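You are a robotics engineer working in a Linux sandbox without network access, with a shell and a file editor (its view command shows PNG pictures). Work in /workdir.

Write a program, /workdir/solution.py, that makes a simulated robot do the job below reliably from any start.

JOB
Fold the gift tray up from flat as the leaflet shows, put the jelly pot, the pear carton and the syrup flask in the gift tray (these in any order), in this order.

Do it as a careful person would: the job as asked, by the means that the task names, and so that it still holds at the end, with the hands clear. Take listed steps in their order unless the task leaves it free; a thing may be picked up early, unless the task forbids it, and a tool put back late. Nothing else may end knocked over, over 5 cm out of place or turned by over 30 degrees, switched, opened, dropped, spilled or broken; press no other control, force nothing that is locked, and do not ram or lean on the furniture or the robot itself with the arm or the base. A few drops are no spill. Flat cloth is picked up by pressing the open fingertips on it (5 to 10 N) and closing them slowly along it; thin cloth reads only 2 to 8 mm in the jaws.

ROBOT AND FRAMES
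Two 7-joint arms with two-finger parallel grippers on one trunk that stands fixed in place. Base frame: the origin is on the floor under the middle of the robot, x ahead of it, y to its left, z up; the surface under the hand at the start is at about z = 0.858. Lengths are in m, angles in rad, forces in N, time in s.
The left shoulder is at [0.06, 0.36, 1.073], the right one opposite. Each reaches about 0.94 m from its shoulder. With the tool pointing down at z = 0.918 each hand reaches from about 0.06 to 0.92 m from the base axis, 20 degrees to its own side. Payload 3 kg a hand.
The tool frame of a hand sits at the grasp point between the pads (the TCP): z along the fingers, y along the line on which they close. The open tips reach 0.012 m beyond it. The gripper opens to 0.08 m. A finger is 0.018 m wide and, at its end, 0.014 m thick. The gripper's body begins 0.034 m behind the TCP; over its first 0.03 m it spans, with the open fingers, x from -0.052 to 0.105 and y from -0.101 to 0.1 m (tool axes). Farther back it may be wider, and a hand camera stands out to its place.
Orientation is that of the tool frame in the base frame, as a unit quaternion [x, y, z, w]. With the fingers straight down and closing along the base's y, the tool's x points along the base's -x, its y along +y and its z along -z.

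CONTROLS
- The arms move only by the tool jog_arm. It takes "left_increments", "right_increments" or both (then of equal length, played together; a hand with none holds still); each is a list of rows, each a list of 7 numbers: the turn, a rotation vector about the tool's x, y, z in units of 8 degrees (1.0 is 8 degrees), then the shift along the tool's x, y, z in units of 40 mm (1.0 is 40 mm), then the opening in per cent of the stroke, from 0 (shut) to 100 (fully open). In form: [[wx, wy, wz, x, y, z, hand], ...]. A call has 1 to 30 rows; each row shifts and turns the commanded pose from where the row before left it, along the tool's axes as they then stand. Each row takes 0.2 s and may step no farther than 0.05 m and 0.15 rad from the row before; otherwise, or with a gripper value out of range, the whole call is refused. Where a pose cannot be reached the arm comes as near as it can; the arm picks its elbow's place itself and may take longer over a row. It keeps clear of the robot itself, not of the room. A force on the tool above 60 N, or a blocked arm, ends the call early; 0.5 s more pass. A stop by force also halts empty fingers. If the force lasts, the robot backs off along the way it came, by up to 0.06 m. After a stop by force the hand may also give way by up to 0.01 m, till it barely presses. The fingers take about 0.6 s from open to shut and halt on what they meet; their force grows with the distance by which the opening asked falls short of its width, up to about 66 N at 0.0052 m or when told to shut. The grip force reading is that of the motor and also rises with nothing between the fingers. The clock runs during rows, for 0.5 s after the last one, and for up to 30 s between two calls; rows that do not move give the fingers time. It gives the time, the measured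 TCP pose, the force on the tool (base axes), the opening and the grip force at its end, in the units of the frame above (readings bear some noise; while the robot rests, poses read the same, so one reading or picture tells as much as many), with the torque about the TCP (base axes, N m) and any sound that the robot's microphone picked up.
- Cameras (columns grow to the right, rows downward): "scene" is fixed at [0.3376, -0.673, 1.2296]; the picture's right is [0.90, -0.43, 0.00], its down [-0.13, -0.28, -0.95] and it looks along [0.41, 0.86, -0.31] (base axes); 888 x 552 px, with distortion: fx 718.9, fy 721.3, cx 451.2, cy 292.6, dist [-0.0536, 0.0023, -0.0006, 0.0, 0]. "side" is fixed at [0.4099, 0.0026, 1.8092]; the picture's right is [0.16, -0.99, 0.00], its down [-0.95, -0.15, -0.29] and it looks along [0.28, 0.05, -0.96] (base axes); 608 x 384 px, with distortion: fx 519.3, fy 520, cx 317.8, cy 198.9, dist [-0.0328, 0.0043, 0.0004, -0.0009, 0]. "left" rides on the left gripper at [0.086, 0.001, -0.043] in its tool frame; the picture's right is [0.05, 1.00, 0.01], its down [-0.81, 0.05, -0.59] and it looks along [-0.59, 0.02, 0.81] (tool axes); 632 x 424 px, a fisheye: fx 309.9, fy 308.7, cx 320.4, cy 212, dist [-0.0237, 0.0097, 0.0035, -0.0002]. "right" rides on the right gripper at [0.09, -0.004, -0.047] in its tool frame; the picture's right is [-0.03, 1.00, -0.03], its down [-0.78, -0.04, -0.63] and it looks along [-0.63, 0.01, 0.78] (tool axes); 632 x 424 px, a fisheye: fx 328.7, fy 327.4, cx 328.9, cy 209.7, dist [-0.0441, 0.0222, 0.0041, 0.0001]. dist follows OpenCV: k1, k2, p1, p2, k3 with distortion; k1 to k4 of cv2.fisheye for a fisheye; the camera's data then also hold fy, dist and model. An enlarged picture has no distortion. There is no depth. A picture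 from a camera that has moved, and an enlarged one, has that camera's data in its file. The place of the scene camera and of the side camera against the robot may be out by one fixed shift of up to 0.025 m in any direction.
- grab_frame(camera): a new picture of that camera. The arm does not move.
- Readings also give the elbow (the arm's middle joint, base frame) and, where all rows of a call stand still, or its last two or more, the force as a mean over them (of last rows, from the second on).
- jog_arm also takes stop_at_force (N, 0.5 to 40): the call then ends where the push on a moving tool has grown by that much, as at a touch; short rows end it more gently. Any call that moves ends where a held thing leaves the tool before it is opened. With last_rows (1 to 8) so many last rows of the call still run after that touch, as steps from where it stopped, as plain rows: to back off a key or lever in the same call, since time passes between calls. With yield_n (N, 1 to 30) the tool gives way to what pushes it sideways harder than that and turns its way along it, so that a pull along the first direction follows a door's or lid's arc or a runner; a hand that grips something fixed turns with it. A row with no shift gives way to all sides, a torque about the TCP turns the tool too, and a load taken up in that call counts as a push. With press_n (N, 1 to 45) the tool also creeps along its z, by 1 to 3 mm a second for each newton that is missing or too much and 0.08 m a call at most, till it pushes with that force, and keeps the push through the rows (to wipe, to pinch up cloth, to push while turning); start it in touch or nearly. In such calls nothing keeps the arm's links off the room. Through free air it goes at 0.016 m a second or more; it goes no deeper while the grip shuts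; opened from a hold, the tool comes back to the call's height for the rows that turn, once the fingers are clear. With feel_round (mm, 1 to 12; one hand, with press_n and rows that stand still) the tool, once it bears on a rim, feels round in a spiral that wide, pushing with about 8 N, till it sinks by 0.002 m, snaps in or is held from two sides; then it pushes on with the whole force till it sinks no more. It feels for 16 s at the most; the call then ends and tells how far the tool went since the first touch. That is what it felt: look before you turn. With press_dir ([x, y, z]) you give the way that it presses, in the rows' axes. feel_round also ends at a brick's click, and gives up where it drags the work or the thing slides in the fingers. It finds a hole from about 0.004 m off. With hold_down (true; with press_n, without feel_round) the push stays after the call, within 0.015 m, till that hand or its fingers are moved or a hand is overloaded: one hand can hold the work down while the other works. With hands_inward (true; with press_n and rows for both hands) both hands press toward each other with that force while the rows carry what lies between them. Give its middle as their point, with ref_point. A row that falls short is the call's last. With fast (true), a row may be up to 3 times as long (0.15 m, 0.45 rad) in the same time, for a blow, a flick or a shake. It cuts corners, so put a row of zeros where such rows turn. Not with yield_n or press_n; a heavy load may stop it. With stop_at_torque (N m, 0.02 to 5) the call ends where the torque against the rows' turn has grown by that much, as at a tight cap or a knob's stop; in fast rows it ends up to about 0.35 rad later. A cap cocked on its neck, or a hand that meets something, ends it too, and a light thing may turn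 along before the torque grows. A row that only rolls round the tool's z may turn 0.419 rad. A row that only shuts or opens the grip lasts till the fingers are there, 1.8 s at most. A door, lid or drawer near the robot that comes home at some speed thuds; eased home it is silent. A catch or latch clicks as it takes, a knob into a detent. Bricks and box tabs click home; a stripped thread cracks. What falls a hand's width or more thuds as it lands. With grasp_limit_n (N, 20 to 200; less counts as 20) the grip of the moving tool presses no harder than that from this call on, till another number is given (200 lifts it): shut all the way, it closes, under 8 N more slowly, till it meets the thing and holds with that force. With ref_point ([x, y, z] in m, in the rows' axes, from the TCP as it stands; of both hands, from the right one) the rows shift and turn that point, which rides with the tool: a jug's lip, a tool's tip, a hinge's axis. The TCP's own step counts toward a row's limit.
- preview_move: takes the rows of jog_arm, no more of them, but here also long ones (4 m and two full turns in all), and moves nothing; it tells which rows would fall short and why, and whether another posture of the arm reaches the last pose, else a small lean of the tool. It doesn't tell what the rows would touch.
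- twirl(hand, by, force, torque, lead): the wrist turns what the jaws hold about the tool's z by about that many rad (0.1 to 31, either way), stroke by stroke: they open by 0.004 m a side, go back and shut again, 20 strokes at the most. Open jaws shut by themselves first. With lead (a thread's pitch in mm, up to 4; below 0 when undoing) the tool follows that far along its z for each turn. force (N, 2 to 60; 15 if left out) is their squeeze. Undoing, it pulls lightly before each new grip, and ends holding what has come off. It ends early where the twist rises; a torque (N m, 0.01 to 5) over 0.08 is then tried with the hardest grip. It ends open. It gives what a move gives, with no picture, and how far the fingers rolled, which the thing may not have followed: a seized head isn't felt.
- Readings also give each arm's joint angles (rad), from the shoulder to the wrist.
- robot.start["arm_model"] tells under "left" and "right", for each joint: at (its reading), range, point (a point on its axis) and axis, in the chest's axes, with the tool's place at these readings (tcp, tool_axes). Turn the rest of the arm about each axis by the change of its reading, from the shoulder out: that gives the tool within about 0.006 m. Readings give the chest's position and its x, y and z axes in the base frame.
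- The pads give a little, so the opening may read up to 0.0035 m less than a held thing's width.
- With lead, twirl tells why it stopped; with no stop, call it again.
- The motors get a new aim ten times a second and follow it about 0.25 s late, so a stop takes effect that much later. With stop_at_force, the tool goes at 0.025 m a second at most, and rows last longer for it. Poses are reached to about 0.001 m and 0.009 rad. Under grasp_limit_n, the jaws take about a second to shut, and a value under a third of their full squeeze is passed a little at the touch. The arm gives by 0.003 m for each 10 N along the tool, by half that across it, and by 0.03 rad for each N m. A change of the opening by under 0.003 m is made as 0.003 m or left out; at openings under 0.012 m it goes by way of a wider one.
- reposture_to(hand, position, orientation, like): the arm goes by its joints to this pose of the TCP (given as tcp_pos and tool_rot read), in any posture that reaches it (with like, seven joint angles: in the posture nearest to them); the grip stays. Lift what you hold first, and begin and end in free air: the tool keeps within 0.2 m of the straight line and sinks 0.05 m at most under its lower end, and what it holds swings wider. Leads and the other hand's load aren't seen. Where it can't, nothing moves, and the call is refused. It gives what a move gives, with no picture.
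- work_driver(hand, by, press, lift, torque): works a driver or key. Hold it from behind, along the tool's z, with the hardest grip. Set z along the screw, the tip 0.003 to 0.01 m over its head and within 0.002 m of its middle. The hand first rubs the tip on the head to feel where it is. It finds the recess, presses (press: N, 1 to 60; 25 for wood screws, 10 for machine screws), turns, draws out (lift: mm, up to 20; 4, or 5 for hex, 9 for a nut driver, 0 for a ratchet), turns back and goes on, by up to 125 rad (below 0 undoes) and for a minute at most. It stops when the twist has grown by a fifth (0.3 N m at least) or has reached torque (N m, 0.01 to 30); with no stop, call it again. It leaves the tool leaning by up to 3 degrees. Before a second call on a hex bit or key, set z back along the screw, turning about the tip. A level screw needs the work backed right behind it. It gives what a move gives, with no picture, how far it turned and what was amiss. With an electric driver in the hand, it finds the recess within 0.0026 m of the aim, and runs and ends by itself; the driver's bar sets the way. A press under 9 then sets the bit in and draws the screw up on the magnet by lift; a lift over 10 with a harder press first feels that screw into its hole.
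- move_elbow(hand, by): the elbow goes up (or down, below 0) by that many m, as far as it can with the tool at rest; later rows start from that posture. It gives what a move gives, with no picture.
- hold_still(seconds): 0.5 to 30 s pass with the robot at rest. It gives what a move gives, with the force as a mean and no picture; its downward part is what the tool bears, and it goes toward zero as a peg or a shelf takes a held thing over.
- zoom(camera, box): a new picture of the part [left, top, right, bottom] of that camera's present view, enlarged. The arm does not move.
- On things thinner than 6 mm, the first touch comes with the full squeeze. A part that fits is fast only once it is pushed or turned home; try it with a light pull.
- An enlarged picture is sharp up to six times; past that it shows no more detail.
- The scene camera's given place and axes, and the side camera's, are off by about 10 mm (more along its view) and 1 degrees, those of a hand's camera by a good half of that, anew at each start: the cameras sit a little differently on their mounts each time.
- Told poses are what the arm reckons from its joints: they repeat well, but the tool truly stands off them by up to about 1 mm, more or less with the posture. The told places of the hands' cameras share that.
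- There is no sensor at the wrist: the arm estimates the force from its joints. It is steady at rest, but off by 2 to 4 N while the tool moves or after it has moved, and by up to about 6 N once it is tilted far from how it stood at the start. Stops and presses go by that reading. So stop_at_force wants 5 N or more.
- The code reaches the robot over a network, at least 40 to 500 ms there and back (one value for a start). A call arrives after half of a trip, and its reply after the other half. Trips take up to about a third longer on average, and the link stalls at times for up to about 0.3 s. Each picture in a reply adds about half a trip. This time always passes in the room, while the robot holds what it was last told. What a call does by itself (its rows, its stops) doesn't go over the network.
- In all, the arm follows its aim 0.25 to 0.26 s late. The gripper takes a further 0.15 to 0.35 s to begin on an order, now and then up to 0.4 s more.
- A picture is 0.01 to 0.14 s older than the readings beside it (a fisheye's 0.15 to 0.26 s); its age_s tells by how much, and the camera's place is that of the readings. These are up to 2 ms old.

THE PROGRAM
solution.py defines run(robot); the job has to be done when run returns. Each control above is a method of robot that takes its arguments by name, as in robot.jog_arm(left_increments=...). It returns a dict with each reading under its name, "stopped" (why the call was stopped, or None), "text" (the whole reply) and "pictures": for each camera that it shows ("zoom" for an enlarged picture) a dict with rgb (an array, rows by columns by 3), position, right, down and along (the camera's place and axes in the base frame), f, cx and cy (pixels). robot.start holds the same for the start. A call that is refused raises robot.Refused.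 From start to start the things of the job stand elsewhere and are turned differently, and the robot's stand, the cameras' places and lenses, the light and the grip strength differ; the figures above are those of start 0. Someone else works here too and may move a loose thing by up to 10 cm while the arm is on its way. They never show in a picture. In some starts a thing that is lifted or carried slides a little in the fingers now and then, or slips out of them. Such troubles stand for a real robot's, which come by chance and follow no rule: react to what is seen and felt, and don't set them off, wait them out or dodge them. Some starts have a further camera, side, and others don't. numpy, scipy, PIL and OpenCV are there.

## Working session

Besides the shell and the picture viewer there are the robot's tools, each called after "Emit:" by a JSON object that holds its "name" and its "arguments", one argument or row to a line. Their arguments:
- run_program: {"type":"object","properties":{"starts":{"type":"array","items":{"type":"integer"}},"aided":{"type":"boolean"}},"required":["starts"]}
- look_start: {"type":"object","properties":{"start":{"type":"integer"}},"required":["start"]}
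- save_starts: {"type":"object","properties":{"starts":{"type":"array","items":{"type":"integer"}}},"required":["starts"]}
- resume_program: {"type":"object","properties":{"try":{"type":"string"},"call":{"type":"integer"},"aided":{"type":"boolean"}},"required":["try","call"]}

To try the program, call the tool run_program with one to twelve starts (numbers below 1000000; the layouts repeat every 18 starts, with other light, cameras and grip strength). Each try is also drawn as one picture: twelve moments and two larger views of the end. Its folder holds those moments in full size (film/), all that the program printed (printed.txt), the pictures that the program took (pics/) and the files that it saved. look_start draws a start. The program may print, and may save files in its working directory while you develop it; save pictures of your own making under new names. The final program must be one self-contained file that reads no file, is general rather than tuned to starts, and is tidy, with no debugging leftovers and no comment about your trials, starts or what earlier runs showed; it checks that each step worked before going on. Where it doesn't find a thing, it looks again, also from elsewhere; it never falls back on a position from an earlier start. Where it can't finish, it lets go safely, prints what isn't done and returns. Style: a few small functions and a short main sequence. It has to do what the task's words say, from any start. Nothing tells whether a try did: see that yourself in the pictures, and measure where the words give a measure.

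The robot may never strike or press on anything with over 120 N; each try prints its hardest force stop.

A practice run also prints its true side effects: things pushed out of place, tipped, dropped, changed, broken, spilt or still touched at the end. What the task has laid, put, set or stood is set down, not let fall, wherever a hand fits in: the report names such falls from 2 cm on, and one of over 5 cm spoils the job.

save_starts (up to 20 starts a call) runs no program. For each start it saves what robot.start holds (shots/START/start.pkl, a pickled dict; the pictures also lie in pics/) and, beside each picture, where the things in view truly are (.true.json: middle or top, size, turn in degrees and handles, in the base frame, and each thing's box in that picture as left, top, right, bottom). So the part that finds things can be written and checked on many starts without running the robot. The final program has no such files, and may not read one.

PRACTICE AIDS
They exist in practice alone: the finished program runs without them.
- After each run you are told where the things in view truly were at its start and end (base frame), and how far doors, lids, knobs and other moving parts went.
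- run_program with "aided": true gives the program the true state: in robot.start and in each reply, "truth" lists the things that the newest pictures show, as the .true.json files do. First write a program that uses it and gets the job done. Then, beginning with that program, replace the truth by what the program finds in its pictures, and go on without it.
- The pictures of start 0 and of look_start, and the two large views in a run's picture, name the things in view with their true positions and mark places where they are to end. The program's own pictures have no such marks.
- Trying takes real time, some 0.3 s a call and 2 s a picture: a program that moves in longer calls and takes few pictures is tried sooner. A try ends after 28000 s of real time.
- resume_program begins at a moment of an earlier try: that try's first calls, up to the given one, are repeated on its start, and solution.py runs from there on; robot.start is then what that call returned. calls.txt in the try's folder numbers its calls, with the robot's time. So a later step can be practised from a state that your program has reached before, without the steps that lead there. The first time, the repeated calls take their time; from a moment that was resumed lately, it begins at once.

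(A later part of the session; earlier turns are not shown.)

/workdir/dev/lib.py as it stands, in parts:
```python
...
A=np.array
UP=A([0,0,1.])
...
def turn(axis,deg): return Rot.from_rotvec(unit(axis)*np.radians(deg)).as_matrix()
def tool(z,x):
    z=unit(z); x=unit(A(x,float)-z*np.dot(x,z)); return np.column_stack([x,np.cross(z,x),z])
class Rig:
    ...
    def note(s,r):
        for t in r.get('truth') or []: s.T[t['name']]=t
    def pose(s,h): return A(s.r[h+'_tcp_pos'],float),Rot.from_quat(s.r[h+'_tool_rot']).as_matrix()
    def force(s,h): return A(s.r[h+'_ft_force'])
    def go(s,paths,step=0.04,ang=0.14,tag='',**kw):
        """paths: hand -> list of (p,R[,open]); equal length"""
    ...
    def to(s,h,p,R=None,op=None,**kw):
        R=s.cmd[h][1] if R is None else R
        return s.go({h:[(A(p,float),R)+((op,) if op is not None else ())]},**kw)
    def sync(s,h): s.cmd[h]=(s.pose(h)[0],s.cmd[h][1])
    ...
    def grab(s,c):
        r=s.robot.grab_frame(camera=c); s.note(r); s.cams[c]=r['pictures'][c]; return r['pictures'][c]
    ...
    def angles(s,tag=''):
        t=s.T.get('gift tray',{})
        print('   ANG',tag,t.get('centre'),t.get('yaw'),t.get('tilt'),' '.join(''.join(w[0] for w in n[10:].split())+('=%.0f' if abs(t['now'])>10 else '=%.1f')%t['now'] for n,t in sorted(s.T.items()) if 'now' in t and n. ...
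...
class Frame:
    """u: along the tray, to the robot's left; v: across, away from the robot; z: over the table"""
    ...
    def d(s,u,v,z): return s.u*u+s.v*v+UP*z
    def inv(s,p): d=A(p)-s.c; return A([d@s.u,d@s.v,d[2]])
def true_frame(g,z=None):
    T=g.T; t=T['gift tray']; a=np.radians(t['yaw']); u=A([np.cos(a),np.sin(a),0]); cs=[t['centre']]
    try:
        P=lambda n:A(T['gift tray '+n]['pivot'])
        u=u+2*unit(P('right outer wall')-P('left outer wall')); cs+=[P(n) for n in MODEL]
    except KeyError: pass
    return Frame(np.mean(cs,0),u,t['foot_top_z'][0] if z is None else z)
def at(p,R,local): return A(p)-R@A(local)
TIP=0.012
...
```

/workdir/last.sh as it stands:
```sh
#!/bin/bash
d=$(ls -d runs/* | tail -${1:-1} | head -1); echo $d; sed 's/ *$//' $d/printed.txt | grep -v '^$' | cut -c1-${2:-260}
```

Emit:
{"name": "resume_program", "arguments": {
  "try": "019_start8",
  "call": 17,
  "aided": true
}}

```text
start 8: the program ran to its end; ended at 55 s after 16 calls; force stops 0; side effects: none; picture: runs/031_start8/film.png
truly, at the start (base frame, m): gift tray middle [0.597, 0.071, 0.866], turned 116.0 degrees; jelly pot middle [0.644, -0.24, 0.912], turned -103.0 degrees; gift tray inside top [0.593, 0.069, 0.867], turned 116.0 degrees; pear carton middle [0.558, -0.201, 0.921], turned 34.0 degrees; syrup flask middle [0.484, -0.155, 0.941], turned -6.0 degrees; hazelnut cup middle [0.523, -0.353, 0.902], turned -110.0 degrees; gift tray right back ear middle [0.456, 0.157, 0.866], turned to 0.0 degrees (shut 90.0, open 0.0); gift tray right outer wall middle [0.537, 0.195, 0.866], turned to 0.0 degrees (shut 90.0, open 0.0); gift tray right wall top middle [0.525, 0.219, 0.866], turned to 0.0 degrees (shut 90.0, open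 0.0); gift tray back wall middle [0.515, 0.032, 0.866], turned to 0.0 degrees (shut 90.0, open 0.0); gift tray right inner wall middle [0.513, 0.244, 0.866], turned to 0.0 degrees (shut 90.0, open 0.0); gift tray right board middle [0.562, -0.196, 0.871], turned 65.0 degrees; gift tray right front ear middle [0.617, 0.235, 0.866], turned to 0.0 degrees (shut 90.0, open 0.0); gift tray front wall middle [0.679, 0.11, 0.866], turned to 0.0 degrees (shut 90.0, open 0.0); gift tray left back ear middle [0.577, -0.093, 0.866], turned to 0.0 degrees (shut 90.0, open 0.0); gift tray left outer wall middle [0.657, -0.053, 0.866], turned to 0.0 degrees (shut 90.0, open 0.0)
truly, at the end (base frame, m): gift tray middle [0.547, 0.149, 0.866], turned 109.0 degrees; jelly pot middle [0.644, -0.24, 0.912], turned -103.0 degrees; gift tray inside top [0.544, 0.147, 0.867], turned 109.0 degrees; pear carton middle [0.558, -0.201, 0.921], turned 34.0 degrees; syrup flask middle [0.484, -0.155, 0.941], turned -6.0 degrees; gift tray back wall middle [0.462, 0.12, 0.866], turned to 1.3 degrees (shut 90.0, open 0.0); gift tray front wall middle [0.633, 0.178, 0.871], turned to 12.8 degrees (shut 90.0, open 0.0); gift tray right back ear middle [0.418, 0.252, 0.866], turned to 0.0 degrees (shut 90.0, open 0.0); gift tray left front ear middle [0.676, 0.046, 0.871], turned to 0.1 degrees (shut 90.0, open 0.0); gift tray left back ear middle [0.508, -0.012, 0.866], turned to 0.0 degrees (shut 90.0, open 0.0); gift tray right front ear middle [0.587, 0.309, 0.871], turned to 0.1 degrees (shut 90.0, open 0.0); gift tray right outer wall middle [0.503, 0.279, 0.866], turned to 0.4 degrees (shut 90.0, open 0.0); gift tray left outer wall middle [0.592, 0.019, 0.866], turned to 0.4 degrees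 (shut 90.0, open 0.0); gift tray right wall top middle [0.494, 0.305, 0.866], turned to -0.0 degrees (shut 90.0, open 0.0); gift tray left wall top middle [0.601, -0.007, 0.866], turned to -0.0 degrees (shut 90.0, open 0.0); gift tray right inner wall middle [0.486, 0.33, 0.866], turned to -0.0 degrees (shut 90.0, open 0.0)
truly, parts that move: gift tray right back ear turns from 90 (shut) to 0 (open) degrees: 0 at the start, 0 to 0 on the way, 0 at the end; gift tray right outer wall turns from 90 (shut) to 0 (open) degrees: 0 at the start, 0 to 0.4 on the way, 0.4 at the end; gift tray right wall top turns from 90 (shut) to 0 (open) degrees: 0 at the start, 0 to 0 on the way, -0 at the end; gift tray back wall turns from 90 (shut) to 0 (open) degrees: 0 at the start, 0 to 5.8 on the way, 1.3 at the end; gift tray right inner wall turns from 90 (shut) to 0 (open) degrees: 0 at the start, 0 to 0 on the way, -0 at the end; gift tray right front ear turns from 90 (shut) to 0 (open) degrees: 0 at the start, 0 to 0.1 on the way, 0.1 at the end; gift tray front wall turns from 90 (shut) to 0 (open) degrees: 0 at the start, 0 to 39.1 on the way, 12.8 at the end; gift tray left back ear turns from 90 (shut) to 0 (open) degrees: 0 at the start, 0 to 0.1 on the way, 0 at the end
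                                                                                                                                                                                                                                                                                                                                                                                                                                                                                                                                                                                                                                                                                                                                                                                                                                                                                                                                                                                                                                                                                                                                                                                                                                                                                                                                                                                                                                                                                                                                                                                                                                                                                                                                                                                                                                                                                                                                                                                                                                                                                                                                                                                                                                                                                                                                                                                                                                                                                                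                                                                                                  .
```

```bash
cd /workdir && ./last.sh; tail -1 runs/031*/calls.txt
```

```text
runs/031_start8
   ANG held [0.547, 0.148, 0.866] 109.0 0
   ANG down [   5.  -123.1    0.7] F=[1.2 0.7 2.3] M=-0.25 H=[ 0.7 -1.2 25.7] [0.547, 0.148, 0.866] 109.0 0
   ANG in [   4.4 -114.5    0.6] F=[  0.6 -11.3   6.9] M=-1.08 H=[ 1.1 -1.  25.6] [0.547, 0.148, 0.866] 109.0 0
   ANG 8 [   4.6 -112.5   24.9] F=[  2.  -13.8   0.8] M=0.36 H=[ 1.8 -0.6 25.4] [0.547, 0.148, 0.875] 109.0 8 bw=1.0 fw=7.3
   ANG 16 [   4.7 -106.9   50.6] F=[  1.5 -14.1   2.9] M=0.36 H=[ 2.5  0.  25.4] [0.549, 0.149, 0.883] 109.0 15 bw=4.7 fw=14
   ANG 24 [  4.1 -97.5  75.4] F=[  3.5 -16.2   5.3] M=0.50 H=[ 2.7  0.2 24.9] [0.552, 0.15, 0.892] 109.0 23 bw=5.8 fw=22
   ANG 32 [  4.1 -85.   98.3] F=[  2.3 -15.8   7.4] M=0.56 H=[ 3.   0.2 24.8] [0.557, 0.151, 0.901] 109.0 31 bw=5.8 fw=30
   ANG 40 [  4.  -69.  120.3] F=[  3.1 -13.    8.6] M=0.51 H=[ 2.8 -0.1 25. ] [0.562, 0.153, 0.909] 109.0 40 bw=5.8 fw=39
   ANG back [   3.9 -102.6   63. ] F=[-0.5 -6.9  6.6] M=-0.52 H=[ 2.4  0.  25.2] [0.551, 0.149, 0.888] 109.0 20 bw=2.5 fw=19
   ANG free [   5.1 -124.2   60.9] F=[1.4 1.6 1.1] M=-0.12 H=[ 2.3 -0.1 25.2] [0.549, 0.149, 0.881] 109.0 13 bw=1.3 fw=13
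   ANG released [   5.1 -123.7   60.7] F=[1.3 1.6 1. ] M=-0.09 H=[ 0.8 -0.9 -1.4] [0.547, 0.149, 0.866] 109.0 0 bw=1.3 fw=13
                                                                                                                                                                                                                                                                    
33 55.2 s jog_arm
```

```bash
cd /workdir && cat > dev/e15.py <<'E'
def main(g,robot):
    g.note(robot.hold_still(seconds=0.5))
    z0=.8646
    g.F=F=true_frame(g,z0); g.quiet=True
    g.to('left',F(.15,-.075,.12)); g.to('left',F(.15,.075,.12))
    g.to('right',g.cmd['right'][0]+UP*.04); g.sync('right')
    RR=tool(F.d(1,0,-1),F.u); RR=turn(F.u,3)@RR; hl=[-.009,.054,TIP]
    g.to('right',at(F(-.03,-.03,.02),RR,hl),RR); g.sync('right')
    g.to('right',at(F(-.03,-.03,.003-.025),RR,hl),step=.004); g.angles('held')
    R0=tool(-UP,F.u); loc=[0,.04,TIP]
    def show(t):
        p,R=g.pose('left'); f=g.force('left'); q=F.inv(p+R@A(loc)); h=F.inv(g.T['gift tray front wall']['pivot']); r=q-h
        g.angles(f"{t} {(r*1000).round(1)} F={A([f@F.u,f@F.v,f[2]]).round(1)} M={(f@F.v)*r[2]-(f[2]-1)*r[1]:.2f} H={g.force('right')}")
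    U=.04
    R=turn(F.u,3)@R0
    def Q(d,z): return at(F(U,.0665+d,z),R,loc),R
    g.to('left',*Q(.06,.04),100); g.sync('left')
    g.to('left',*Q(.06,.003),step=.005); show('down')
    for a in (13,20,30,40,50,60,70,80,90):
        g.to('left',*Q(.0485*np.cos(np.radians(a))-.004,.0485*np.sin(np.radians(a))-.008),step=.004); show(a)
    g.go({'left':[Q(.03,.025),Q(.06,.02)]},step=.01); show('free')
    if g.T['gift tray front wall']['now']<25: return
    for du,z,t in ((.0015,.04,0),(.0015,.04,30),(-.02,.036,0),(-.03,.03,0),(-.04,.018,0),(-.043,.011,0),(-.043,.006,20)):
        F.c[:]=true_frame(g,z0).c
        g.go({'left':[Q(.06,.012),Q(.042,.02),Q(.025,.033),Q(.0015,.04),Q(du,z)]},step=.008); show((du,z,t))
        if t: g.r=robot.hold_still(seconds=t); g.note(g.r); show('dwelt')
        g.go({'left':[Q(.0015,.035),Q(.04,.02),Q(.06,.012)]},step=.015); show('free')
    g.note(robot.hold_still(seconds=30)); show('30s')
    g.note(robot.hold_still(seconds=30)); show('60s')
E
cat dev/lib.py dev/e15.py > solution.py
```

```text
(no output)
```

Emit:
{"name": "resume_program", "arguments": {
  "try": "031_start8",
  "call": 33,
  "aided": true
}}

```text
start 8: the program ran to its end; ended at 242 s after 36 calls; force stops 0; side effects: gift tray is still touched; picture: runs/032_start8/film.png
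truly, at the start (base frame, m): gift tray middle [0.597, 0.071, 0.866], turned 116.0 degrees; jelly pot middle [0.644, -0.24, 0.912], turned -103.0 degrees; gift tray inside top [0.593, 0.069, 0.867], turned 116.0 degrees; pear carton middle [0.558, -0.201, 0.921], turned 34.0 degrees; syrup flask middle [0.484, -0.155, 0.941], turned -6.0 degrees; hazelnut cup middle [0.523, -0.353, 0.902], turned -110.0 degrees; gift tray right back ear middle [0.456, 0.157, 0.866], turned to 0.0 degrees (shut 90.0, open 0.0); gift tray right outer wall middle [0.537, 0.195, 0.866], turned to 0.0 degrees (shut 90.0, open 0.0); gift tray right wall top middle [0.525, 0.219, 0.866], turned to 0.0 degrees (shut 90.0, open 0.0); gift tray back wall middle [0.515, 0.032, 0.866], turned to 0.0 degrees (shut 90.0, open 0.0); gift tray right inner wall middle [0.513, 0.244, 0.866], turned to 0.0 degrees (shut 90.0, open 0.0); gift tray right board middle [0.562, -0.196, 0.871], turned 65.0 degrees; gift tray right front ear middle [0.617, 0.235, 0.866], turned to 0.0 degrees (shut 90.0, open 0.0); gift tray front wall middle [0.679, 0.11, 0.866], turned to 0.0 degrees (shut 90.0, open 0.0); gift tray left back ear middle [0.577, -0.093, 0.866], turned to 0.0 degrees (shut 90.0, open 0.0); gift tray left outer wall middle [0.657, -0.053, 0.866], turned to 0.0 degrees (shut 90.0, open 0.0)
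truly, at the end (base frame, m): gift tray middle [0.546, 0.151, 0.866], turned 111.0 degrees; jelly pot middle [0.644, -0.24, 0.912], turned -103.0 degrees; gift tray inside top [0.543, 0.15, 0.867], turned 111.0 degrees; pear carton middle [0.558, -0.201, 0.921], turned 34.0 degrees; syrup flask middle [0.484, -0.155, 0.941], turned -6.0 degrees; gift tray back wall middle [0.462, 0.118, 0.866], turned to 1.2 degrees (shut 90.0, open 0.0); gift tray front wall middle [0.606, 0.175, 0.89], turned to 96.0 degrees (shut 90.0, open 0.0); gift tray right front ear middle [0.577, 0.304, 0.891], turned to -44.2 degrees (shut 90.0, open 0.0); gift tray left back ear middle [0.514, -0.011, 0.866], turned to 0.0 degrees (shut 90.0, open 0.0); gift tray left outer wall middle [0.597, 0.023, 0.866], turned to 0.1 degrees (shut 90.0, open 0.0); gift tray right outer wall middle [0.496, 0.279, 0.866], turned to 0.8 degrees (shut 90.0, open 0.0); gift tray right wall top middle [0.486, 0.305, 0.867], turned to -0.0 degrees (shut 90.0, open 0.0); gift tray left wall top middle [0.607, -0.002, 0.866], turned to -0.0 degrees (shut 90.0, open 0.0); gift tray right back ear middle [0.412, 0.248, 0.866], turned to 0.1 degrees (shut 90.0, open 0.0); gift tray right inner wall middle [0.476, 0.33, 0.867], turned to -0.0 degrees (shut 90.0, open 0.0); gift tray left inner wall middle [0.617, -0.027, 0.866], turned to -0.0 degrees (shut 90.0, open 0.0)
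truly, parts that move: gift tray right back ear turns from 90 (shut) to 0 (open) degrees: 0 at the start, 0 to 0.1 on the way, 0.1 at the end; gift tray right outer wall turns from 90 (shut) to 0 (open) degrees: 0 at the start, 0 to 0.8 on the way, 0.8 at the end; gift tray right wall top turns from 90 (shut) to 0 (open) degrees: 0 at the start, 0 to 0 on the way, -0 at the end; gift tray back wall turns from 90 (shut) to 0 (open) degrees: 0 at the start, 0 to 5.8 on the way, 1.2 at the end; gift tray right inner wall turns from 90 (shut) to 0 (open) degrees: 0 at the start, 0 to 0 on the way, -0 at the end; gift tray right front ear turns from 90 (shut) to 0 (open) degrees: 0 at the start, -77.2 to 0.1 on the way, -44.2 at the end; gift tray front wall turns from 90 (shut) to 0 (open) degrees: 0 at the start, 0 to 160.3 on the way, 96 at the end; gift tray left back ear turns from 90 (shut) to 0 (open) degrees: 0 at the start, 0 to 0.1 on the way, 0 at the end
                                                                                                                                                                                                                                                                                                                                                                                                                                                                                                                                                                                                                                                                                                                                                                                                                                                                                                                                                                                                                                                                                                                                                                                                                                                                                                                                                                                                                                                                               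                                                                                                                                                                                                                                                                                                                                                                                                                                                                                                                                                                                                                                                                                                                                                                                                                                                                                                                                                                                                                                                                                                                   .
```

```bash
cd /workdir && ./last.sh; tail -1 runs/032*/calls.txt
```

```text
runs/032_start8
   ANG held [0.548, 0.149, 0.866] 109.0 0 bw=1.3 fw=13
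   ANG down [40.6 59.6 -0.3] F=[ 0.4 -0.1  2.5] M=-0.09 H=[-14.   -9.5  48.5] [0.548, 0.149, 0.866] 109.0 0 bw=1.3 fw=13
   ANG 13 [41.3 45.8  2. ] F=[1.5 7.2 2.7] M=-0.06 H=[-12.9  -8.8  47.6] [0.548, 0.149, 0.866] 109.0 0 bw=1.3 fw=16
   ANG 20 [40.6 43.7  7.5] F=[0.7 9.2 1.1] M=0.06 H=[-13.1  -8.9  48. ] [0.548, 0.149, 0.866] 109.0 0 bw=1.3 fw=23
   ANG 30 [40.2 40.3 14.5] F=[0.2 9.8 0.5] M=0.16 H=[-12.9  -8.9  47.7] [0.548, 0.149, 0.866] 109.0 0 bw=1.3 fw=32
   ANG 40 [40.5 35.4 21.1] F=[ 0.7 10.4  0.3] M=0.24 H=[-13.2  -8.8  48.2] [0.548, 0.149, 0.866] 109.0 0 bw=1.3 fw=42
   ANG 50 [40.5 29.4 27.2] F=[1.5 9.6 1.8] M=0.24 H=[-12.9  -8.7  47.6] [0.548, 0.149, 0.866] 109.0 0 bw=1.3 fw=52
   ANG 60 [40.6 22.1 32.1] F=[1.4 7.9 0.8] M=0.26 H=[-12.6  -8.6  47.5] [0.548, 0.149, 0.866] 109.0 0 bw=1.3 fw=63
   ANG 70 [40.5 14.  35.5] F=[1.4 7.3 1.5] M=0.25 H=[-12.5  -8.5  47.4] [0.548, 0.149, 0.866] 109.0 0 bw=1.3 fw=74
   ANG 80 [40.6  5.2 37.7] F=[0.5 6.7 2. ] M=0.25 H=[-12.5  -8.3  47.6] [0.548, 0.149, 0.866] 109.0 0 bw=1.3 fw=85
   ANG 90 [40.6 -2.5 38. ] F=[0.5 7.6 0. ] M=0.28 H=[-12.6  -8.3  47.5] [0.548, 0.149, 0.866] 109.0 0 bw=1.3 fw=95
   ANG free [40.4 59.5 17.2] F=[0.3 0.2 1.9] M=-0.05 H=[-12.4  -8.3  48.1] [0.548, 0.149, 0.866] 109.0 0 bw=1.3 fw=47
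   ANG (0.0015, 0.04, 0) [40.1  2.9 38.3] F=[0.8 5.1 2.4] M=0.19 H=[-12.   -8.   47.4] [0.548, 0.149, 0.866] 109.0 0 bw=1.3 fw=88
   ANG free [40.2 60.2  8.8] F=[0.1 0.  1.5] M=-0.03 H=[-12.9  -9.3  49.2] [0.548, 0.149, 0.866] 109.0 0 bw=1.3 fw=47
   ANG (0.0015, 0.04, 30) [40.2  3.  38.1] F=[-0.1  7.1  2.1] M=0.27 H=[-11.9  -9.3  48.3] [0.548, 0.149, 0.866] 109.0 0 bw=1.3 fw=88
   ANG dwelt [40.   1.9 38.1] F=[0.9 7.1 2.3] M=0.27 H=[-10.7  -8.1  47.7] [0.549, 0.15, 0.866] 109.0 0 bw=1.3 fw=88
   ANG free [39.8 59.9  8.5] F=[ 0.4 -0.2  1.5] M=-0.03 H=[-11.   -7.5  49.2] [0.549, 0.15, 0.866] 109.0 0 bw=1.3 fw=48
   ANG (-0.02, 0.036, 0) [ 40.1 -18.   33. ] F=[1.9 6.5 3.8] M=0.26 H=[-10.   -7.2  47.8] [0.549, 0.15, 0.866] 109.0 0 bw=1.3 fw=120
   ANG free [40.  60.9  7.6] F=[ 0.6 -1.2  2.8] M=-0.12 H=[-10.3  -7.1  48.5] [0.549, 0.15, 0.866] 109.0 0 bw=1.3 fw=60
   ANG (-0.03, 0.03, 0) [ 40.1 -25.9  27. ] F=[-0.3 11.4  2. ] M=0.33 H=[-9.9 -7.2 48. ] [0.549, 0.15, 0.866] 109.0 0 bw=1.3 fw=135 lfe=-1.6 rfe=-1.6
   ANG free [40.2 60.6  7.7] F=[ 0.5 -0.2  1.1] M=-0.01 H=[-9.6 -7.  48.2] [0.549, 0.15, 0.866] 109.0 0 bw=1.3 fw=69 lfe=-1.2 rfe=-1.2
   ANG (-0.04, 0.018, 0) [ 39.5 -27.1  20.6] F=[ 2.5 26.   7.4] M=0.71 H=[-10.9  -7.6  47.6] [0.547, 0.15, 0.866] 110.0 0 bw=1.3 fw=143 lfe=-17 rfe=-17 row=0.7
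   ANG free [38.7 62.2  7. ] F=[ 1.2 -1.5  1.9] M=-0.07 H=[-10.6  -6.7  47.5] [0.547, 0.15, 0.866] 110.0 0 bw=1.3 fw=75 lfe=-6.4 rfe=-6.4 row=0.7
   ANG (-0.043, 0.011, 0) [ 37.3 -26.7  17.5] F=[-0.  32.9 12.9] M=0.89 H=[-11.4  -8.   48.8] [0.546, 0.15, 0.866] 111.0 0 bw=1.3 fw=147 lfe=-28 rfe=-28 row=0.8
   ANG free [37.9 62.   6.7] F=[ 0.7 -1.   0.8] M=0.01 H=[-11.   -7.2  49.1] [0.546, 0.15, 0.866] 111.0 0 bw=1.3 fw=80 lfe=-16 rfe=-16 row=0.8
   ANG (-0.043, 0.006, 20) [ 37.1 -25.2  14.5] F=[-1.2 36.3 14.3] M=0.86 H=[-12.5  -8.6  49.3] [0.545, 0.15, 0.866] 111.0 0 bw=1.3 fw=151 lfe=-42 rfe=-42 row=0.8
   ANG dwelt [ 36.8 -30.6  11.3] F=[ 1.4 24.1 14.4] M=0.68 H=[-12.8  -8.5  49.2] [0.545, 0.15, 0.866] 111.0 0 bw=1.3 fw=160 lfe=-77 rfe=-77 row=0.8
   ANG free [36.6 61.3  6.5] F=[-0.8  0.2  1.7] M=-0.04 H=[-12.3  -8.   49.1] [0.545, 0.15, 0.866] 111.0 0 bw=1.3 fw=96 lfe=-44 rfe=-44 row=0.8
   ANG 30s [36.9 60.3  6.5] F=[-0.8  0.2  1.7] M=-0.04 H=[-12.3  -8.   49.1] [0.546, 0.151, 0.866] 111.0 0 bw=1.2 fw=96 lfe=-44 rfe=-44 row=0.8
   ANG 60s [36.  60.   6.5] F=[-0.8  0.2  1.7] M=-0.04 H=[-12.3  -8.   49.1] [0.546, 0.151, 0.866] 111.0 0 bw=1.2 fw=96 lfe=-44 rfe=-44 row=0.8
                                                                                                                                                                                                                                                                    
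69 242.3 s hold_still
```

```bash
cd /workdir && cat > dev/e16.py <<'E'
def main(g,robot):
    g.note(robot.hold_still(seconds=0.5))
    z0=.8646
    g.F=F=true_frame(g,z0); g.quiet=True
    g.to('right',g.cmd['right'][0]+UP*.1); g.to('right',F(-.2,0,.25))
    R0=tool(-UP,-F.v)
    g.to('left',F(.1,0,.1),R0)
    for name,R,op,d in (('flat',R0,100,.003),('flat',R0,100,.008),('shut',R0,0,.003),('shut',R0,0,.008),('tilt y10',turn(F.u,10)@R0,100,.006),('tilt y30',turn(F.u,30)@R0,100,.006),('tilt x5',turn(F.v,5)@R0,0,.006)):
        if R[2,0]<-.01: R=tool(R[:,2]*A([-1,-1,1]),-F.v)
        G=true_frame(g,z0)
        low=min((R@A([x,y*(op*.0004+.014),TIP]))[2] for x in(-.009,.009) for y in(-1,1))
        g.to('left',G(0,0,.03-low),R,op); g.sync('left')
        g.to('left',G(0,0,.003-low-d),step=.004); o=f'{name} {d} {g.force("left")}'
        for du,dv in ((.03,0),(0,0),(0,-.03),(0,0)):
            g.to('left',G(du,dv,.003-low-d),step=.006); f=g.force('left')
            o+=f" | {(G.inv(true_frame(g,z0).c)[:2]*1000).round()} F={A([f@F.u,f@F.v,f[2]]).round(1)}"
        print(o); g.to('left',G(0,0,.03-low))
E
cat dev/lib.py dev/e16.py > solution.py
```

```text
(no output)
```

Emit:
{"name": "resume_program", "arguments": {
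  "try": "019_start8",
  "call": 17,
  "aided": true
}}

```text
start 8: the program ran to its end; ended at 116 s after 53 calls; force stops 0; side effects: none; picture: runs/033_start8/film.png
truly, at the start (base frame, m): gift tray middle [0.597, 0.071, 0.866], turned 116.0 degrees; jelly pot middle [0.644, -0.24, 0.912], turned -103.0 degrees; gift tray inside top [0.593, 0.069, 0.867], turned 116.0 degrees; pear carton middle [0.558, -0.201, 0.921], turned 34.0 degrees; syrup flask middle [0.484, -0.155, 0.941], turned -6.0 degrees; hazelnut cup middle [0.523, -0.353, 0.902], turned -110.0 degrees; gift tray right back ear middle [0.456, 0.157, 0.866], turned to 0.0 degrees (shut 90.0, open 0.0); gift tray right outer wall middle [0.537, 0.195, 0.866], turned to 0.0 degrees (shut 90.0, open 0.0); gift tray right wall top middle [0.525, 0.219, 0.866], turned to 0.0 degrees (shut 90.0, open 0.0); gift tray back wall middle [0.515, 0.032, 0.866], turned to 0.0 degrees (shut 90.0, open 0.0); gift tray right inner wall middle [0.513, 0.244, 0.866], turned to 0.0 degrees (shut 90.0, open 0.0); gift tray right board middle [0.562, -0.196, 0.871], turned 65.0 degrees; gift tray right front ear middle [0.617, 0.235, 0.866], turned to 0.0 degrees (shut 90.0, open 0.0); gift tray front wall middle [0.679, 0.11, 0.866], turned to 0.0 degrees (shut 90.0, open 0.0); gift tray left back ear middle [0.577, -0.093, 0.866], turned to 0.0 degrees (shut 90.0, open 0.0); gift tray left outer wall middle [0.657, -0.053, 0.866], turned to 0.0 degrees (shut 90.0, open 0.0)
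truly, at the end (base frame, m): gift tray middle [0.541, 0.14, 0.866], turned 108.0 degrees; jelly pot middle [0.644, -0.24, 0.912], turned -103.0 degrees; gift tray inside top [0.537, 0.139, 0.867], turned 108.0 degrees; pear carton middle [0.558, -0.201, 0.921], turned 34.0 degrees; syrup flask middle [0.484, -0.155, 0.941], turned -6.0 degrees; gift tray back wall middle [0.454, 0.112, 0.866], turned to 0.1 degrees (shut 90.0, open 0.0); gift tray front wall middle [0.627, 0.169, 0.866], turned to 0.1 degrees (shut 90.0, open 0.0); gift tray right outer wall middle [0.498, 0.271, 0.866], turned to 0.0 degrees (shut 90.0, open 0.0); gift tray left outer wall middle [0.583, 0.01, 0.866], turned to 0.0 degrees (shut 90.0, open 0.0); gift tray right wall top middle [0.489, 0.297, 0.866], turned to -0.0 degrees (shut 90.0, open 0.0); gift tray right back ear middle [0.412, 0.245, 0.866], turned to 0.0 degrees (shut 90.0, open 0.0); gift tray right front ear middle [0.582, 0.3, 0.866], turned to 0.0 degrees (shut 90.0, open 0.0); gift tray left back ear middle [0.499, -0.02, 0.866], turned to 0.0 degrees (shut 90.0, open 0.0); gift tray left wall top middle [0.592, -0.016, 0.866], turned to -0.0 degrees (shut 90.0, open 0.0); gift tray left front ear middle [0.669, 0.036, 0.866], turned to 0.0 degrees (shut 90.0, open 0.0); gift tray right inner wall middle [0.481, 0.322, 0.866], turned to -0.0 degrees (shut 90.0, open 0.0)
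truly, parts that move: gift tray right back ear turns from 90 (shut) to 0 (open) degrees: 0 at the start, 0 to 0 on the way, 0 at the end; gift tray right outer wall turns from 90 (shut) to 0 (open) degrees: 0 at the start, 0 to 0 on the way, 0 at the end; gift tray right wall top turns from 90 (shut) to 0 (open) degrees: 0 at the start, 0 to 0 on the way, -0 at the end; gift tray back wall turns from 90 (shut) to 0 (open) degrees: 0 at the start, 0 to 0.1 on the way, 0.1 at the end; gift tray right inner wall turns from 90 (shut) to 0 (open) degrees: 0 at the start, 0 to 0 on the way, -0 at the end; gift tray right front ear turns from 90 (shut) to 0 (open) degrees: 0 at the start, 0 to 0 on the way, 0 at the end; gift tray front wall turns from 90 (shut) to 0 (open) degrees: 0 at the start, 0 to 0.1 on the way, 0.1 at the end; gift tray left back ear turns from 90 (shut) to 0 (open) degrees: 0 at the start, 0 to 0.1 on the way, 0 at the end
                                                                                                                                                                                                                                                                                                                                                                                                                                                                                                                                                                                                                                                                                                                                                                                                                                                                                                                                                                                                                                                                                                                                                                                                                                                                                                                                                                                                                                                                                                  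                                                                                                                                                                                                                                                                                                                                                                                                                                                                                                                                                                                                                                                                                                                                                                                                                                                                                                                                                                                                                                                                                                .
```

Emit:
{"name": "save_starts", "arguments": {
  "starts": [18,19,20,21,22,23,24,25,26,27,28,29,30,31,32,33,34,35]
}}

```text
shots/18: start.pkl, pics/000_scene.true.json, pics/000_right.true.json, pics/000_left.true.json, pics/000_side.true.json
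shots/19: start.pkl, pics/000_scene.true.json, pics/000_right.true.json, pics/000_left.true.json, pics/000_side.true.json
shots/20: start.pkl, pics/000_scene.true.json, pics/000_right.true.json, pics/000_left.true.json, pics/000_side.true.json
shots/21: start.pkl, pics/000_scene.true.json, pics/000_right.true.json, pics/000_left.true.json, pics/000_side.true.json
shots/22: start.pkl, pics/000_scene.true.json, pics/000_right.true.json, pics/000_left.true.json, pics/000_side.true.json
shots/23: start.pkl, pics/000_scene.true.json, pics/000_right.true.json, pics/000_left.true.json, pics/000_side.true.json
shots/24: start.pkl, pics/000_scene.true.json, pics/000_right.true.json, pics/000_left.true.json, pics/000_side.true.json
shots/25: start.pkl, pics/000_scene.true.json, pics/000_right.true.json, pics/000_left.true.json, pics/000_side.true.json
shots/26: start.pkl, pics/000_scene.true.json, pics/000_right.true.json, pics/000_left.true.json, pics/000_side.true.json
shots/27: start.pkl, pics/000_scene.true.json, pics/000_right.true.json, pics/000_left.true.json, pics/000_side.true.json
shots/28: start.pkl, pics/000_scene.true.json, pics/000_right.true.json, pics/000_left.true.json, pics/000_side.true.json
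shots/29: start.pkl, pics/000_scene.true.json, pics/000_right.true.json, pics/000_left.true.json, pics/000_side.true.json
shots/30: start.pkl, pics/000_scene.true.json, pics/000_right.true.json, pics/000_left.true.json, pics/000_side.true.json
shots/31: start.pkl, pics/000_scene.true.json, pics/000_right.true.json, pics/000_left.true.json, pics/000_side.true.json
shots/32: start.pkl, pics/000_scene.true.json, pics/000_right.true.json, pics/000_left.true.json, pics/000_side.true.json
shots/33: start.pkl, pics/000_scene.true.json, pics/000_right.true.json, pics/000_left.true.json, pics/000_side.true.json
shots/34: start.pkl, pics/000_scene.true.json, pics/000_right.true.json, pics/000_left.true.json, pics/000_side.true.json
shots/35: start.pkl, pics/000_scene.true.json, pics/000_right.true.json, pics/000_left.true.json, pics/000_side.true.json
```

```bash
cd /workdir && ./last.sh; cat > dev/tab.py <<'E'
import json,glob,numpy as np
def truth(s):
    T={}
    for f in glob.glob(f'/workdir/shots/{s}/pics/*.true.json'):
        for t in json.load(open(f))['things']: T[t['name'] if t['name']!='juice glass' and 'cup' not in t['name'] else t['name']+str(t.get('centre'))]=t
    return T
if __name__=='__main__':
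  for s in [k+j for k in range(18) for j in (0,18)]:
    T=truth(s); c=np.array(T['gift tray']['centre']); r=lambda t:'(%d,%d)'%tuple((np.array(t['centre'])-c)[:2]*100)
    print(s,c,(T['gift tray']['yaw'])%180-90,*[r(T[n]) for n in ('jelly pot','pear carton','syrup flask')],'glass',*[r(t) for n,t in T.items() if n.startswith('juice')])
E
python3 dev/tab.py
```

```text
runs/033_start8
flat 0.003 [-1.9  1.2  7.9] | [14.  1.] F=[-4.  -2.4  6.8] | [4. 1.] F=[ 4.5 -1.2 10.2] | [  4. -18.] F=[0.4 3.9 5.9] | [ 3. -1.] F=[ 2.  -4.2 10.4]
flat 0.008 [-6.5  5.1 23.3] | [16.  1.] F=[-6.3 -2.3 19.6] | [2. 3.] F=[10.2 -0.9 21.8] | [  0. -22.] F=[ 2.1  8.8 19.1] | [-1. -1.] F=[  0.9 -11.5  21.7]
shut 0.003 [-2.4  1.4 10. ] | [25.  1.] F=[-4.7 -0.4  8.2] | [2. 1.] F=[ 7.3 -0.4 10.1] | [  1. -21.] F=[1.2 3.4 7.6] | [-0. -2.] F=[ 0.5 -5.8 10. ]
shut 0.008 [-6.   2.3 18.9] | [23.  0.] F=[-7.4 -1.9 16.9] | [2. 2.] F=[11.6 -0.6 21.4] | [ -1. -23.] F=[ 1.2  8.4 17. ] | [-2. -5.] F=[  1.1 -11.3  20.9]
tilt y10 0.006 [-3.6 -0.3 15.5] | [19.  0.] F=[-6.3 -2.2 12.7] | [1. 2.] F=[10.7 -2.7 21.8] | [ -0. -24.] F=[ 3.5  7.1 13.4] | [-1. -0.] F=[  3.  -10.3  20.2]
tilt y30 0.006 [-3.6  3.1 17.6] | [22.  1.] F=[-6.5 -0.6 13.7] | [1. 3.] F=[ 9.2  2.5 14.9] | [ -1. -23.] F=[ 1.5  9.3 12.9] | [-3. -1.] F=[-1.9 -7.7 15.5]
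tilt x5 0.006 [-5.9  4.1 15.9] | [24.  1.] F=[-6.2  0.2 11.4] | [0. 2.] F=[ 7.9  0.7 14.9] | [ -2. -24.] F=[ 3.2  7.7 14.4] | [-3.  0.] F=[ 0.7 -8.2 14.5]
                                                                                                                                                                                                                                                                    
0 [0.638 0.159 0.859] 48.0 (-12,-30) (-4,-35) (2,-38) glass (4,30) (6,40)
18 [0.638 0.159 0.859] 48.0 (-12,-30) (-4,-35) (2,-38) glass
1 [0.554 0.249 0.868] 16.0 (0,-32) (8,-27) (17,-24) glass (-6,34)
19 [0.554 0.249 0.868] 16.0 (0,-32) (8,-27) (17,-24) glass (-6,34)
2 [0.557 0.203 0.857] 2.0 (-6,-36) (2,-38) (11,-36) glass
20 [0.557 0.203 0.857] 2.0 (-6,-36) (2,-38) (11,-36) glass
3 [0.634 0.166 0.858] 10.0 (0,-34) (7,-28) (14,-26) glass
21 [0.634 0.166 0.858] 10.0 (0,-34) (7,-28) (14,-26) glass
4 [0.735 0.206 0.857] -25.0 (-18,-27) (-10,-29) (-3,-32) glass (0,33)
22 [0.735 0.206 0.857] -25.0 (-18,-27) (-10,-29) (-3,-32) glass
5 [0.67  0.102 0.871] 4.0 (-10,-31) (-1,-31) (6,-30) glass (1,33)
23 [0.67  0.102 0.871] 4.0 (-10,-31) (-1,-31) (6,-30) glass
6 [0.619 0.161 0.857] 23.0 (-4,-32) (6,-29) (13,-26) glass
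24 [0.619 0.161 0.857] 23.0 (-4,-32) (6,-29) (13,-26) glass (-9,39)
7 [0.604 0.211 0.867] -8.0 (-8,-32) (1,-34) (8,-35) glass
25 [0.604 0.211 0.867] -8.0 (-8,-32) (1,-34) (8,-35) glass (0,33)
8 [0.597 0.071 0.866] 26.0 (4,-31) (-3,-27) (-11,-22) glass
26 [0.597 0.071 0.866] 26.0 (4,-31) (-3,-27) (-11,-22) glass
9 [0.541 0.284 0.863] -44.0 (0,-31) (6,-30) (17,-27) glass
27 [0.541 0.284 0.863] -44.0 (0,-31) (6,-30) (17,-27) glass
10 [0.682 0.187 0.858] 43.0 (-2,-33) (6,-31) (13,-28) glass (-10,31)
28 [0.682 0.187 0.858] 43.0 (-2,-33) (6,-31) (13,-28) glass (-10,31) (-11,41)
11 [0.665 0.236 0.857] -17.0 (-4,-36) (5,-35) (14,-31) glass (-11,32)
29 [0.665 0.236 0.857] -17.0 (-4,-36) (5,-35) (14,-31) glass
12 [0.663 0.2   0.868] -50.0 (-8,-24) (0,-28) (7,-30) glass
30 [0.663 0.2   0.868] -50.0 (-8,-24) (0,-28) (7,-30) glass (8,37)
13 [0.593 0.121 0.871] 39.0 (-1,-33) (7,-34) (18,-36) glass (-1,35)
31 [0.593 0.121 0.871] 39.0 (-1,-33) (7,-34) (18,-36) glass
14 [0.599 0.205 0.852] -14.0 (-8,-30) (2,-30) (11,-30) glass
32 [0.599 0.204 0.852] -14.0 (-8,-30) (2,-30) (11,-29) glass
15 [0.578 0.204 0.854] -8.0 (2,-32) (10,-31) (18,-30) glass
33 [0.578 0.204 0.854] -8.0 (2,-32) (10,-31) (18,-30) glass (-6,36)
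16 [0.594 0.168 0.865] -1.0 (6,-33) (12,-30) (20,-24) glass (-7,33)
34 [0.594 0.168 0.865] -1.0 (6,-33) (12,-30) (20,-24) glass (-7,33)
17 [ 0.612 -0.002  0.852] -8.0 (5,-31) (-4,-30) (-11,-27) glass
35 [ 0.612 -0.002  0.852] -8.0 (5,-31) (-4,-30) (-11,-27) glass
```

```bash
cd /workdir && cat > dev/f1.py <<'E'
HAND={1:'left',-1:'right'}
FU,FV,WALL,THICK=.1132,.0665,.0485,.003
FINGER=.014
def cs(a): return np.cos(np.radians(a)),np.sin(np.radians(a))
def across(F,s,w,roll,gap,point,back=0):
    """hand s closing across the tray, its finger on side w lower by roll; pose puts that finger's pad edge on point"""
    R=turn(F.u,w*roll)@tool(-UP,s*F.u)
    return at(F(*point),R,[0,w*s*(gap/2+back),TIP]),R,gap/.0008
def see(g):
    g.F=true_frame(g,g.z0); return g.F
def rise(g,z=.13,hands=('left','right')):
    for h in hands:
        p,R=g.cmd[h]
    g.go({h:[(g.cmd[h][0]+UP*.02,g.cmd[h][1])] for h in hands},step=.008)
    g.go({h:[(A([*g.cmd[h][0][:2],max(g.z0+z,g.cmd[h][0][2])]),g.cmd[h][1])] for h in hands})
def over(g,poses,z=.13,gapz=.02):
    g.go({h:[(A([*P[0][:2],g.z0+z]),)+P[1:],(P[0]+UP*gapz,)+P[1:]] for h,P in poses.items()})
    for h in poses: g.sync(h)
def show(g,h,t):
    F=g.F; f=g.force(h); o='left' if h=='right' else 'right'; e=g.force(o)
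    g.angles(f"{t} {(F.inv(g.pose(h)[0])*1000).round(1)} F={A([f@F.u,f@F.v,f[2]]).round(1)} H={A([e@F.u,e@F.v,e[2]]).round(1)}")
def drag(g,G):
    F=see(g)
    def P(F,s,z): return F(s*.14,0,z+TIP),tool(-UP,s*F.u),0
    over(g,{HAND[s]:P(F,s,THICK) for s in HAND},.16)
    g.go({HAND[s]:[P(F,s,THICK-.005)] for s in HAND},step=.004); show(g,'left','pressed')
    path=[Frame(F.c+(G.c-F.c)*t,F.u+(G.u-F.u)*t,g.z0) for t in np.linspace(0,1,7)[1:]]
    g.go({HAND[s]:[P(K,s,THICK-.005) for K in path] for s in HAND},step=.012); show(g,'left','dragged')
    rise(g,.06)
def crease(g,w):
    F=see(g); s=w; H,W=HAND[-s],HAND[s]
    rest=g.rest.get(-w,0); c,sn=cs(rest); e=A([2*FV+WALL*c,WALL*sn]); L=np.hypot(*e); a0=np.degrees(np.arctan2(e[1],e[0])); under=min(e[1]*.7,.006)
    hold=lambda z:across(F,-s,-w,6,.08,(-s*.03,w*.093,z),FINGER)
    def P(a,pin,z): c,sn=cs(a+a0); return across(F,s,-w,3,.08,(s*.05,w*(FV-(L-pin)*c),z+(L-pin)*sn-under))
    over(g,{H:hold(THICK),W:P(0,-.008,0)})
    g.go({H:[hold(THICK-.018)],W:[P(0,-.008,.0012)]},step=.004); show(g,W,'down')
    pin=.004
    g.go({W:[P(0,-.001,.0008),P(0,.001,-.001),P(0,pin,-.001),P(0,pin,0)]},step=.003); show(g,W,'in')
    for b in (0,15,30):
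        g.go({W:[P(a,pin+min(a,20)*.002/20,.0012) for a in (b+5,b+10,b+15)]},step=.008); show(g,W,b+15)
    g.go({W:[P(a,pin,.0012) for a in (40,35,30,25,20)]+[P(20,-.02,0)]},step=.012); show(g,W,'free')
    rise(g); show(g,W,'released')
    g.rest[w]=15
def fold(g,w,top=152):
    F=see(g); s=-w; H,W=HAND[-s],HAND[s]
    hold=lambda z:across(F,-s,w,12,.08,(-s*.035,-w*.03,z),FINGER)
    def Q(d,z): return across(F,s,w,0,.035,(s*.095,w*(FV+d),z))
    def P(a):
        c,sn=cs(a)
        if a<=90: return Q(WALL*c+.0015*sn-.004,max(.002,WALL*sn-.007))
        return Q(.040*c+.0015*sn-.004*sn,.0015+.040*sn-.0015*c)
    over(g,{H:hold(THICK),W:Q(.06,0)})
    g.go({H:[hold(THICK-.019)],W:[Q(.06,.002)]},step=.004); show(g,W,'down')
    for part in ((15,22,30,40,50),(60,70,80,90),(100,110,120,130),(140,),(146,),(top,)):
        g.go({W:[P(a) for a in part]},step=.006); show(g,W,part[-1])
    g.go({W:[P(a) for a in (140,125,110,95,80,65)]},step=.012); show(g,W,'free')
    rise(g); show(g,W,'released')
E
cat > dev/m.py <<'E'
def main(g,robot):
    g.note(robot.hold_still(seconds=0.5)); g.quiet=True; g.z0=.8646; g.rest={}
    G=Frame((.54,.17),(0,1,0),g.z0)
    drag(g,G); drag(g,G)
    rise(g)
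    crease(g,1); crease(g,-1)
    fold(g,1); fold(g,-1)
    g.grab('scene')
E
cat dev/lib.py dev/f1.py dev/m.py > solution.py
```

```text
(no output)
```

Emit:
{"name": "run_program", "arguments": {
  "starts": [8],
  "aided": true
}}

```text
start 8: the program ran to its end; ended at 34 s after 17 calls; force stops 0; side effects: gift tray front is still touched; gift tray back is still touched; picture: runs/035_start8/film.png
truly, at the start (base frame, m): gift tray middle [0.597, 0.071, 0.866], turned 116.0 degrees; jelly pot middle [0.644, -0.24, 0.912], turned -103.0 degrees; gift tray inside top [0.593, 0.069, 0.867], turned 116.0 degrees; pear carton middle [0.558, -0.201, 0.921], turned 34.0 degrees; syrup flask middle [0.484, -0.155, 0.941], turned -6.0 degrees; hazelnut cup middle [0.523, -0.353, 0.902], turned -110.0 degrees; gift tray right back ear middle [0.456, 0.157, 0.866], turned to 0.0 degrees (shut 90.0, open 0.0); gift tray right outer wall middle [0.537, 0.195, 0.866], turned to 0.0 degrees (shut 90.0, open 0.0); gift tray right wall top middle [0.525, 0.219, 0.866], turned to 0.0 degrees (shut 90.0, open 0.0); gift tray back wall middle [0.515, 0.032, 0.866], turned to 0.0 degrees (shut 90.0, open 0.0); gift tray right inner wall middle [0.513, 0.244, 0.866], turned to 0.0 degrees (shut 90.0, open 0.0); gift tray right board middle [0.562, -0.196, 0.871], turned 65.0 degrees; gift tray right front ear middle [0.617, 0.235, 0.866], turned to 0.0 degrees (shut 90.0, open 0.0); gift tray front wall middle [0.679, 0.11, 0.866], turned to 0.0 degrees (shut 90.0, open 0.0); gift tray left back ear middle [0.577, -0.093, 0.866], turned to 0.0 degrees (shut 90.0, open 0.0); gift tray left outer wall middle [0.657, -0.053, 0.866], turned to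 0.0 degrees (shut 90.0, open 0.0)
truly, at the end (base frame, m): gift tray middle [0.535, 0.183, 0.874], turned 90.0 degrees; jelly pot middle [0.644, -0.24, 0.912], turned -103.0 degrees; gift tray inside top [0.532, 0.183, 0.876], turned 90.0 degrees; pear carton middle [0.558, -0.201, 0.921], turned 34.0 degrees; syrup flask middle [0.484, -0.155, 0.941], turned -6.0 degrees; gift tray back wall middle [0.446, 0.183, 0.885], turned to 1.0 degrees (shut 90.0, open 0.0); gift tray front wall middle [0.626, 0.183, 0.866], turned to 6.7 degrees (shut 90.0, open 0.0); gift tray right back ear middle [0.447, 0.322, 0.885], turned to 0.0 degrees (shut 90.0, open 0.0); gift tray left front ear middle [0.624, 0.043, 0.866], turned to 0.2 degrees (shut 90.0, open 0.0); gift tray right outer wall middle [0.536, 0.32, 0.874], turned to 0.0 degrees (shut 90.0, open 0.0); gift tray right wall top middle [0.536, 0.348, 0.874], turned to 0.2 degrees (shut 90.0, open 0.0); gift tray right inner wall middle [0.536, 0.374, 0.874], turned to -0.0 degrees (shut 90.0, open 0.0); gift tray left outer wall middle [0.535, 0.045, 0.874], turned to 0.3 degrees (shut 90.0, open 0.0); gift tray right front ear middle [0.625, 0.322, 0.866], turned to 0.1 degrees (shut 90.0, open 0.0); gift tray left back ear middle [0.447, 0.044, 0.885], turned to 0.0 degrees (shut 90.0, open 0.0); gift tray left wall top middle [0.535, 0.018, 0.874], turned to 0.2 degrees (shut 90.0, open 0.0)
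truly, parts that move: gift tray right back ear turns from 90 (shut) to 0 (open) degrees: 0 at the start, 0 to 0 on the way, 0 at the end; gift tray right outer wall turns from 90 (shut) to 0 (open) degrees: 0 at the start, 0 to 0 on the way, 0 at the end; gift tray right wall top turns from 90 (shut) to 0 (open) degrees: 0 at the start, 0 to 0.2 on the way, 0.2 at the end; gift tray back wall turns from 90 (shut) to 0 (open) degrees: 0 at the start, 0 to 1 on the way, 1 at the end; gift tray right inner wall turns from 90 (shut) to 0 (open) degrees: 0 at the start, 0 to 0 on the way, -0 at the end; gift tray right front ear turns from 90 (shut) to 0 (open) degrees: 0 at the start, 0 to 0.1 on the way, 0.1 at the end; gift tray front wall turns from 90 (shut) to 0 (open) degrees: 0 at the start, 0 to 6.7 on the way, 6.7 at the end; gift tray left back ear turns from 90 (shut) to 0 (open) degrees: 0 at the start, 0 to 0 on the way, 0 at the end
                                                                                                                                                                                                                                                                                                                                                                                                                                                                                                                                                                                                                                                                                                                                                                                                                                                                                                                                                                                                                                                                                                                                                                                                                                                                                                                                                                                                                                                                                                 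                                                                                                                                                                                                                                                                                                                                                                                                                                                                                                                                                                                                                                                                                                                                                                                                                                                                                                                                                                                                                                                                                                 .
```

```bash
cd /workdir && ./last.sh; tail -1 runs/034*/calls.txt
```

```text
runs/035_start8
   ANG pressed [140.    0.7  14.9] F=[ 4.  -2.3 13.2] H=[-0.4 -3.1  9.8] [0.597, 0.071, 0.866] 116.0 0
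   ANG dragged [238.7  53.4  15.1] F=[-5.1 -2.8 11. ] H=[-6.9  0.2 10.9] [0.547, 0.163, 0.866] 92.0 0
   ANG pressed [140.3   0.   14.9] F=[ 2.7 -4.2 13.6] H=[-0.9  1.6 11.5] [0.546, 0.163, 0.866] 92.0 0
   ANG dragged [157.6  -6.7  15. ] F=[-4.2  0.3 12.3] H=[-5.   5.5  8.2] [0.535, 0.18, 0.866] 90.0 0
   ANG down [ 49.  -84.4  14.6] F=[-0.8 -1.5  7.3] H=[-3.3 -0.5 24.1] [0.534, 0.182, 0.866] 90.0 0
   ANG in [ 48.5 -76.4  13.9] F=[ -1.8 -13.4   7.4] H=[-2.4  1.  23.3] [0.534, 0.182, 0.866] 90.0 0
[34.0]  left n=7 p=[ 49.7 -74.   36.8] e=[ -9.8  -0.3 -24. ] 0.7deg F=[-12.2   2.4   0.9] gap=0.08 gf=0.0  left hand out of reach, approached as far as the arm can: row 5 (row 5: the arm would meet the other arm; short by 0.007 m and 0.0 rad)
ERR reach
                                                                                                                                                                                                                                                                    tail: cannot open 'runs/034*/calls.txt' for reading: No such file or directory
```

```bash
cd /workdir && ls runs/035*/film | tail -4; cat runs/035*/calls.txt | tail -8
```

```text
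08_24s.png
09_30s.png
10_30s.png
11_34s.png
10 21.7 s jog_arm
11 22.6 s jog_arm
12 23.9 s jog_arm
13 25.1 s jog_arm
14 27.6 s jog_arm
15 30.4 s jog_arm
16 32.3 s jog_arm
17 34.0 s jog_arm
```

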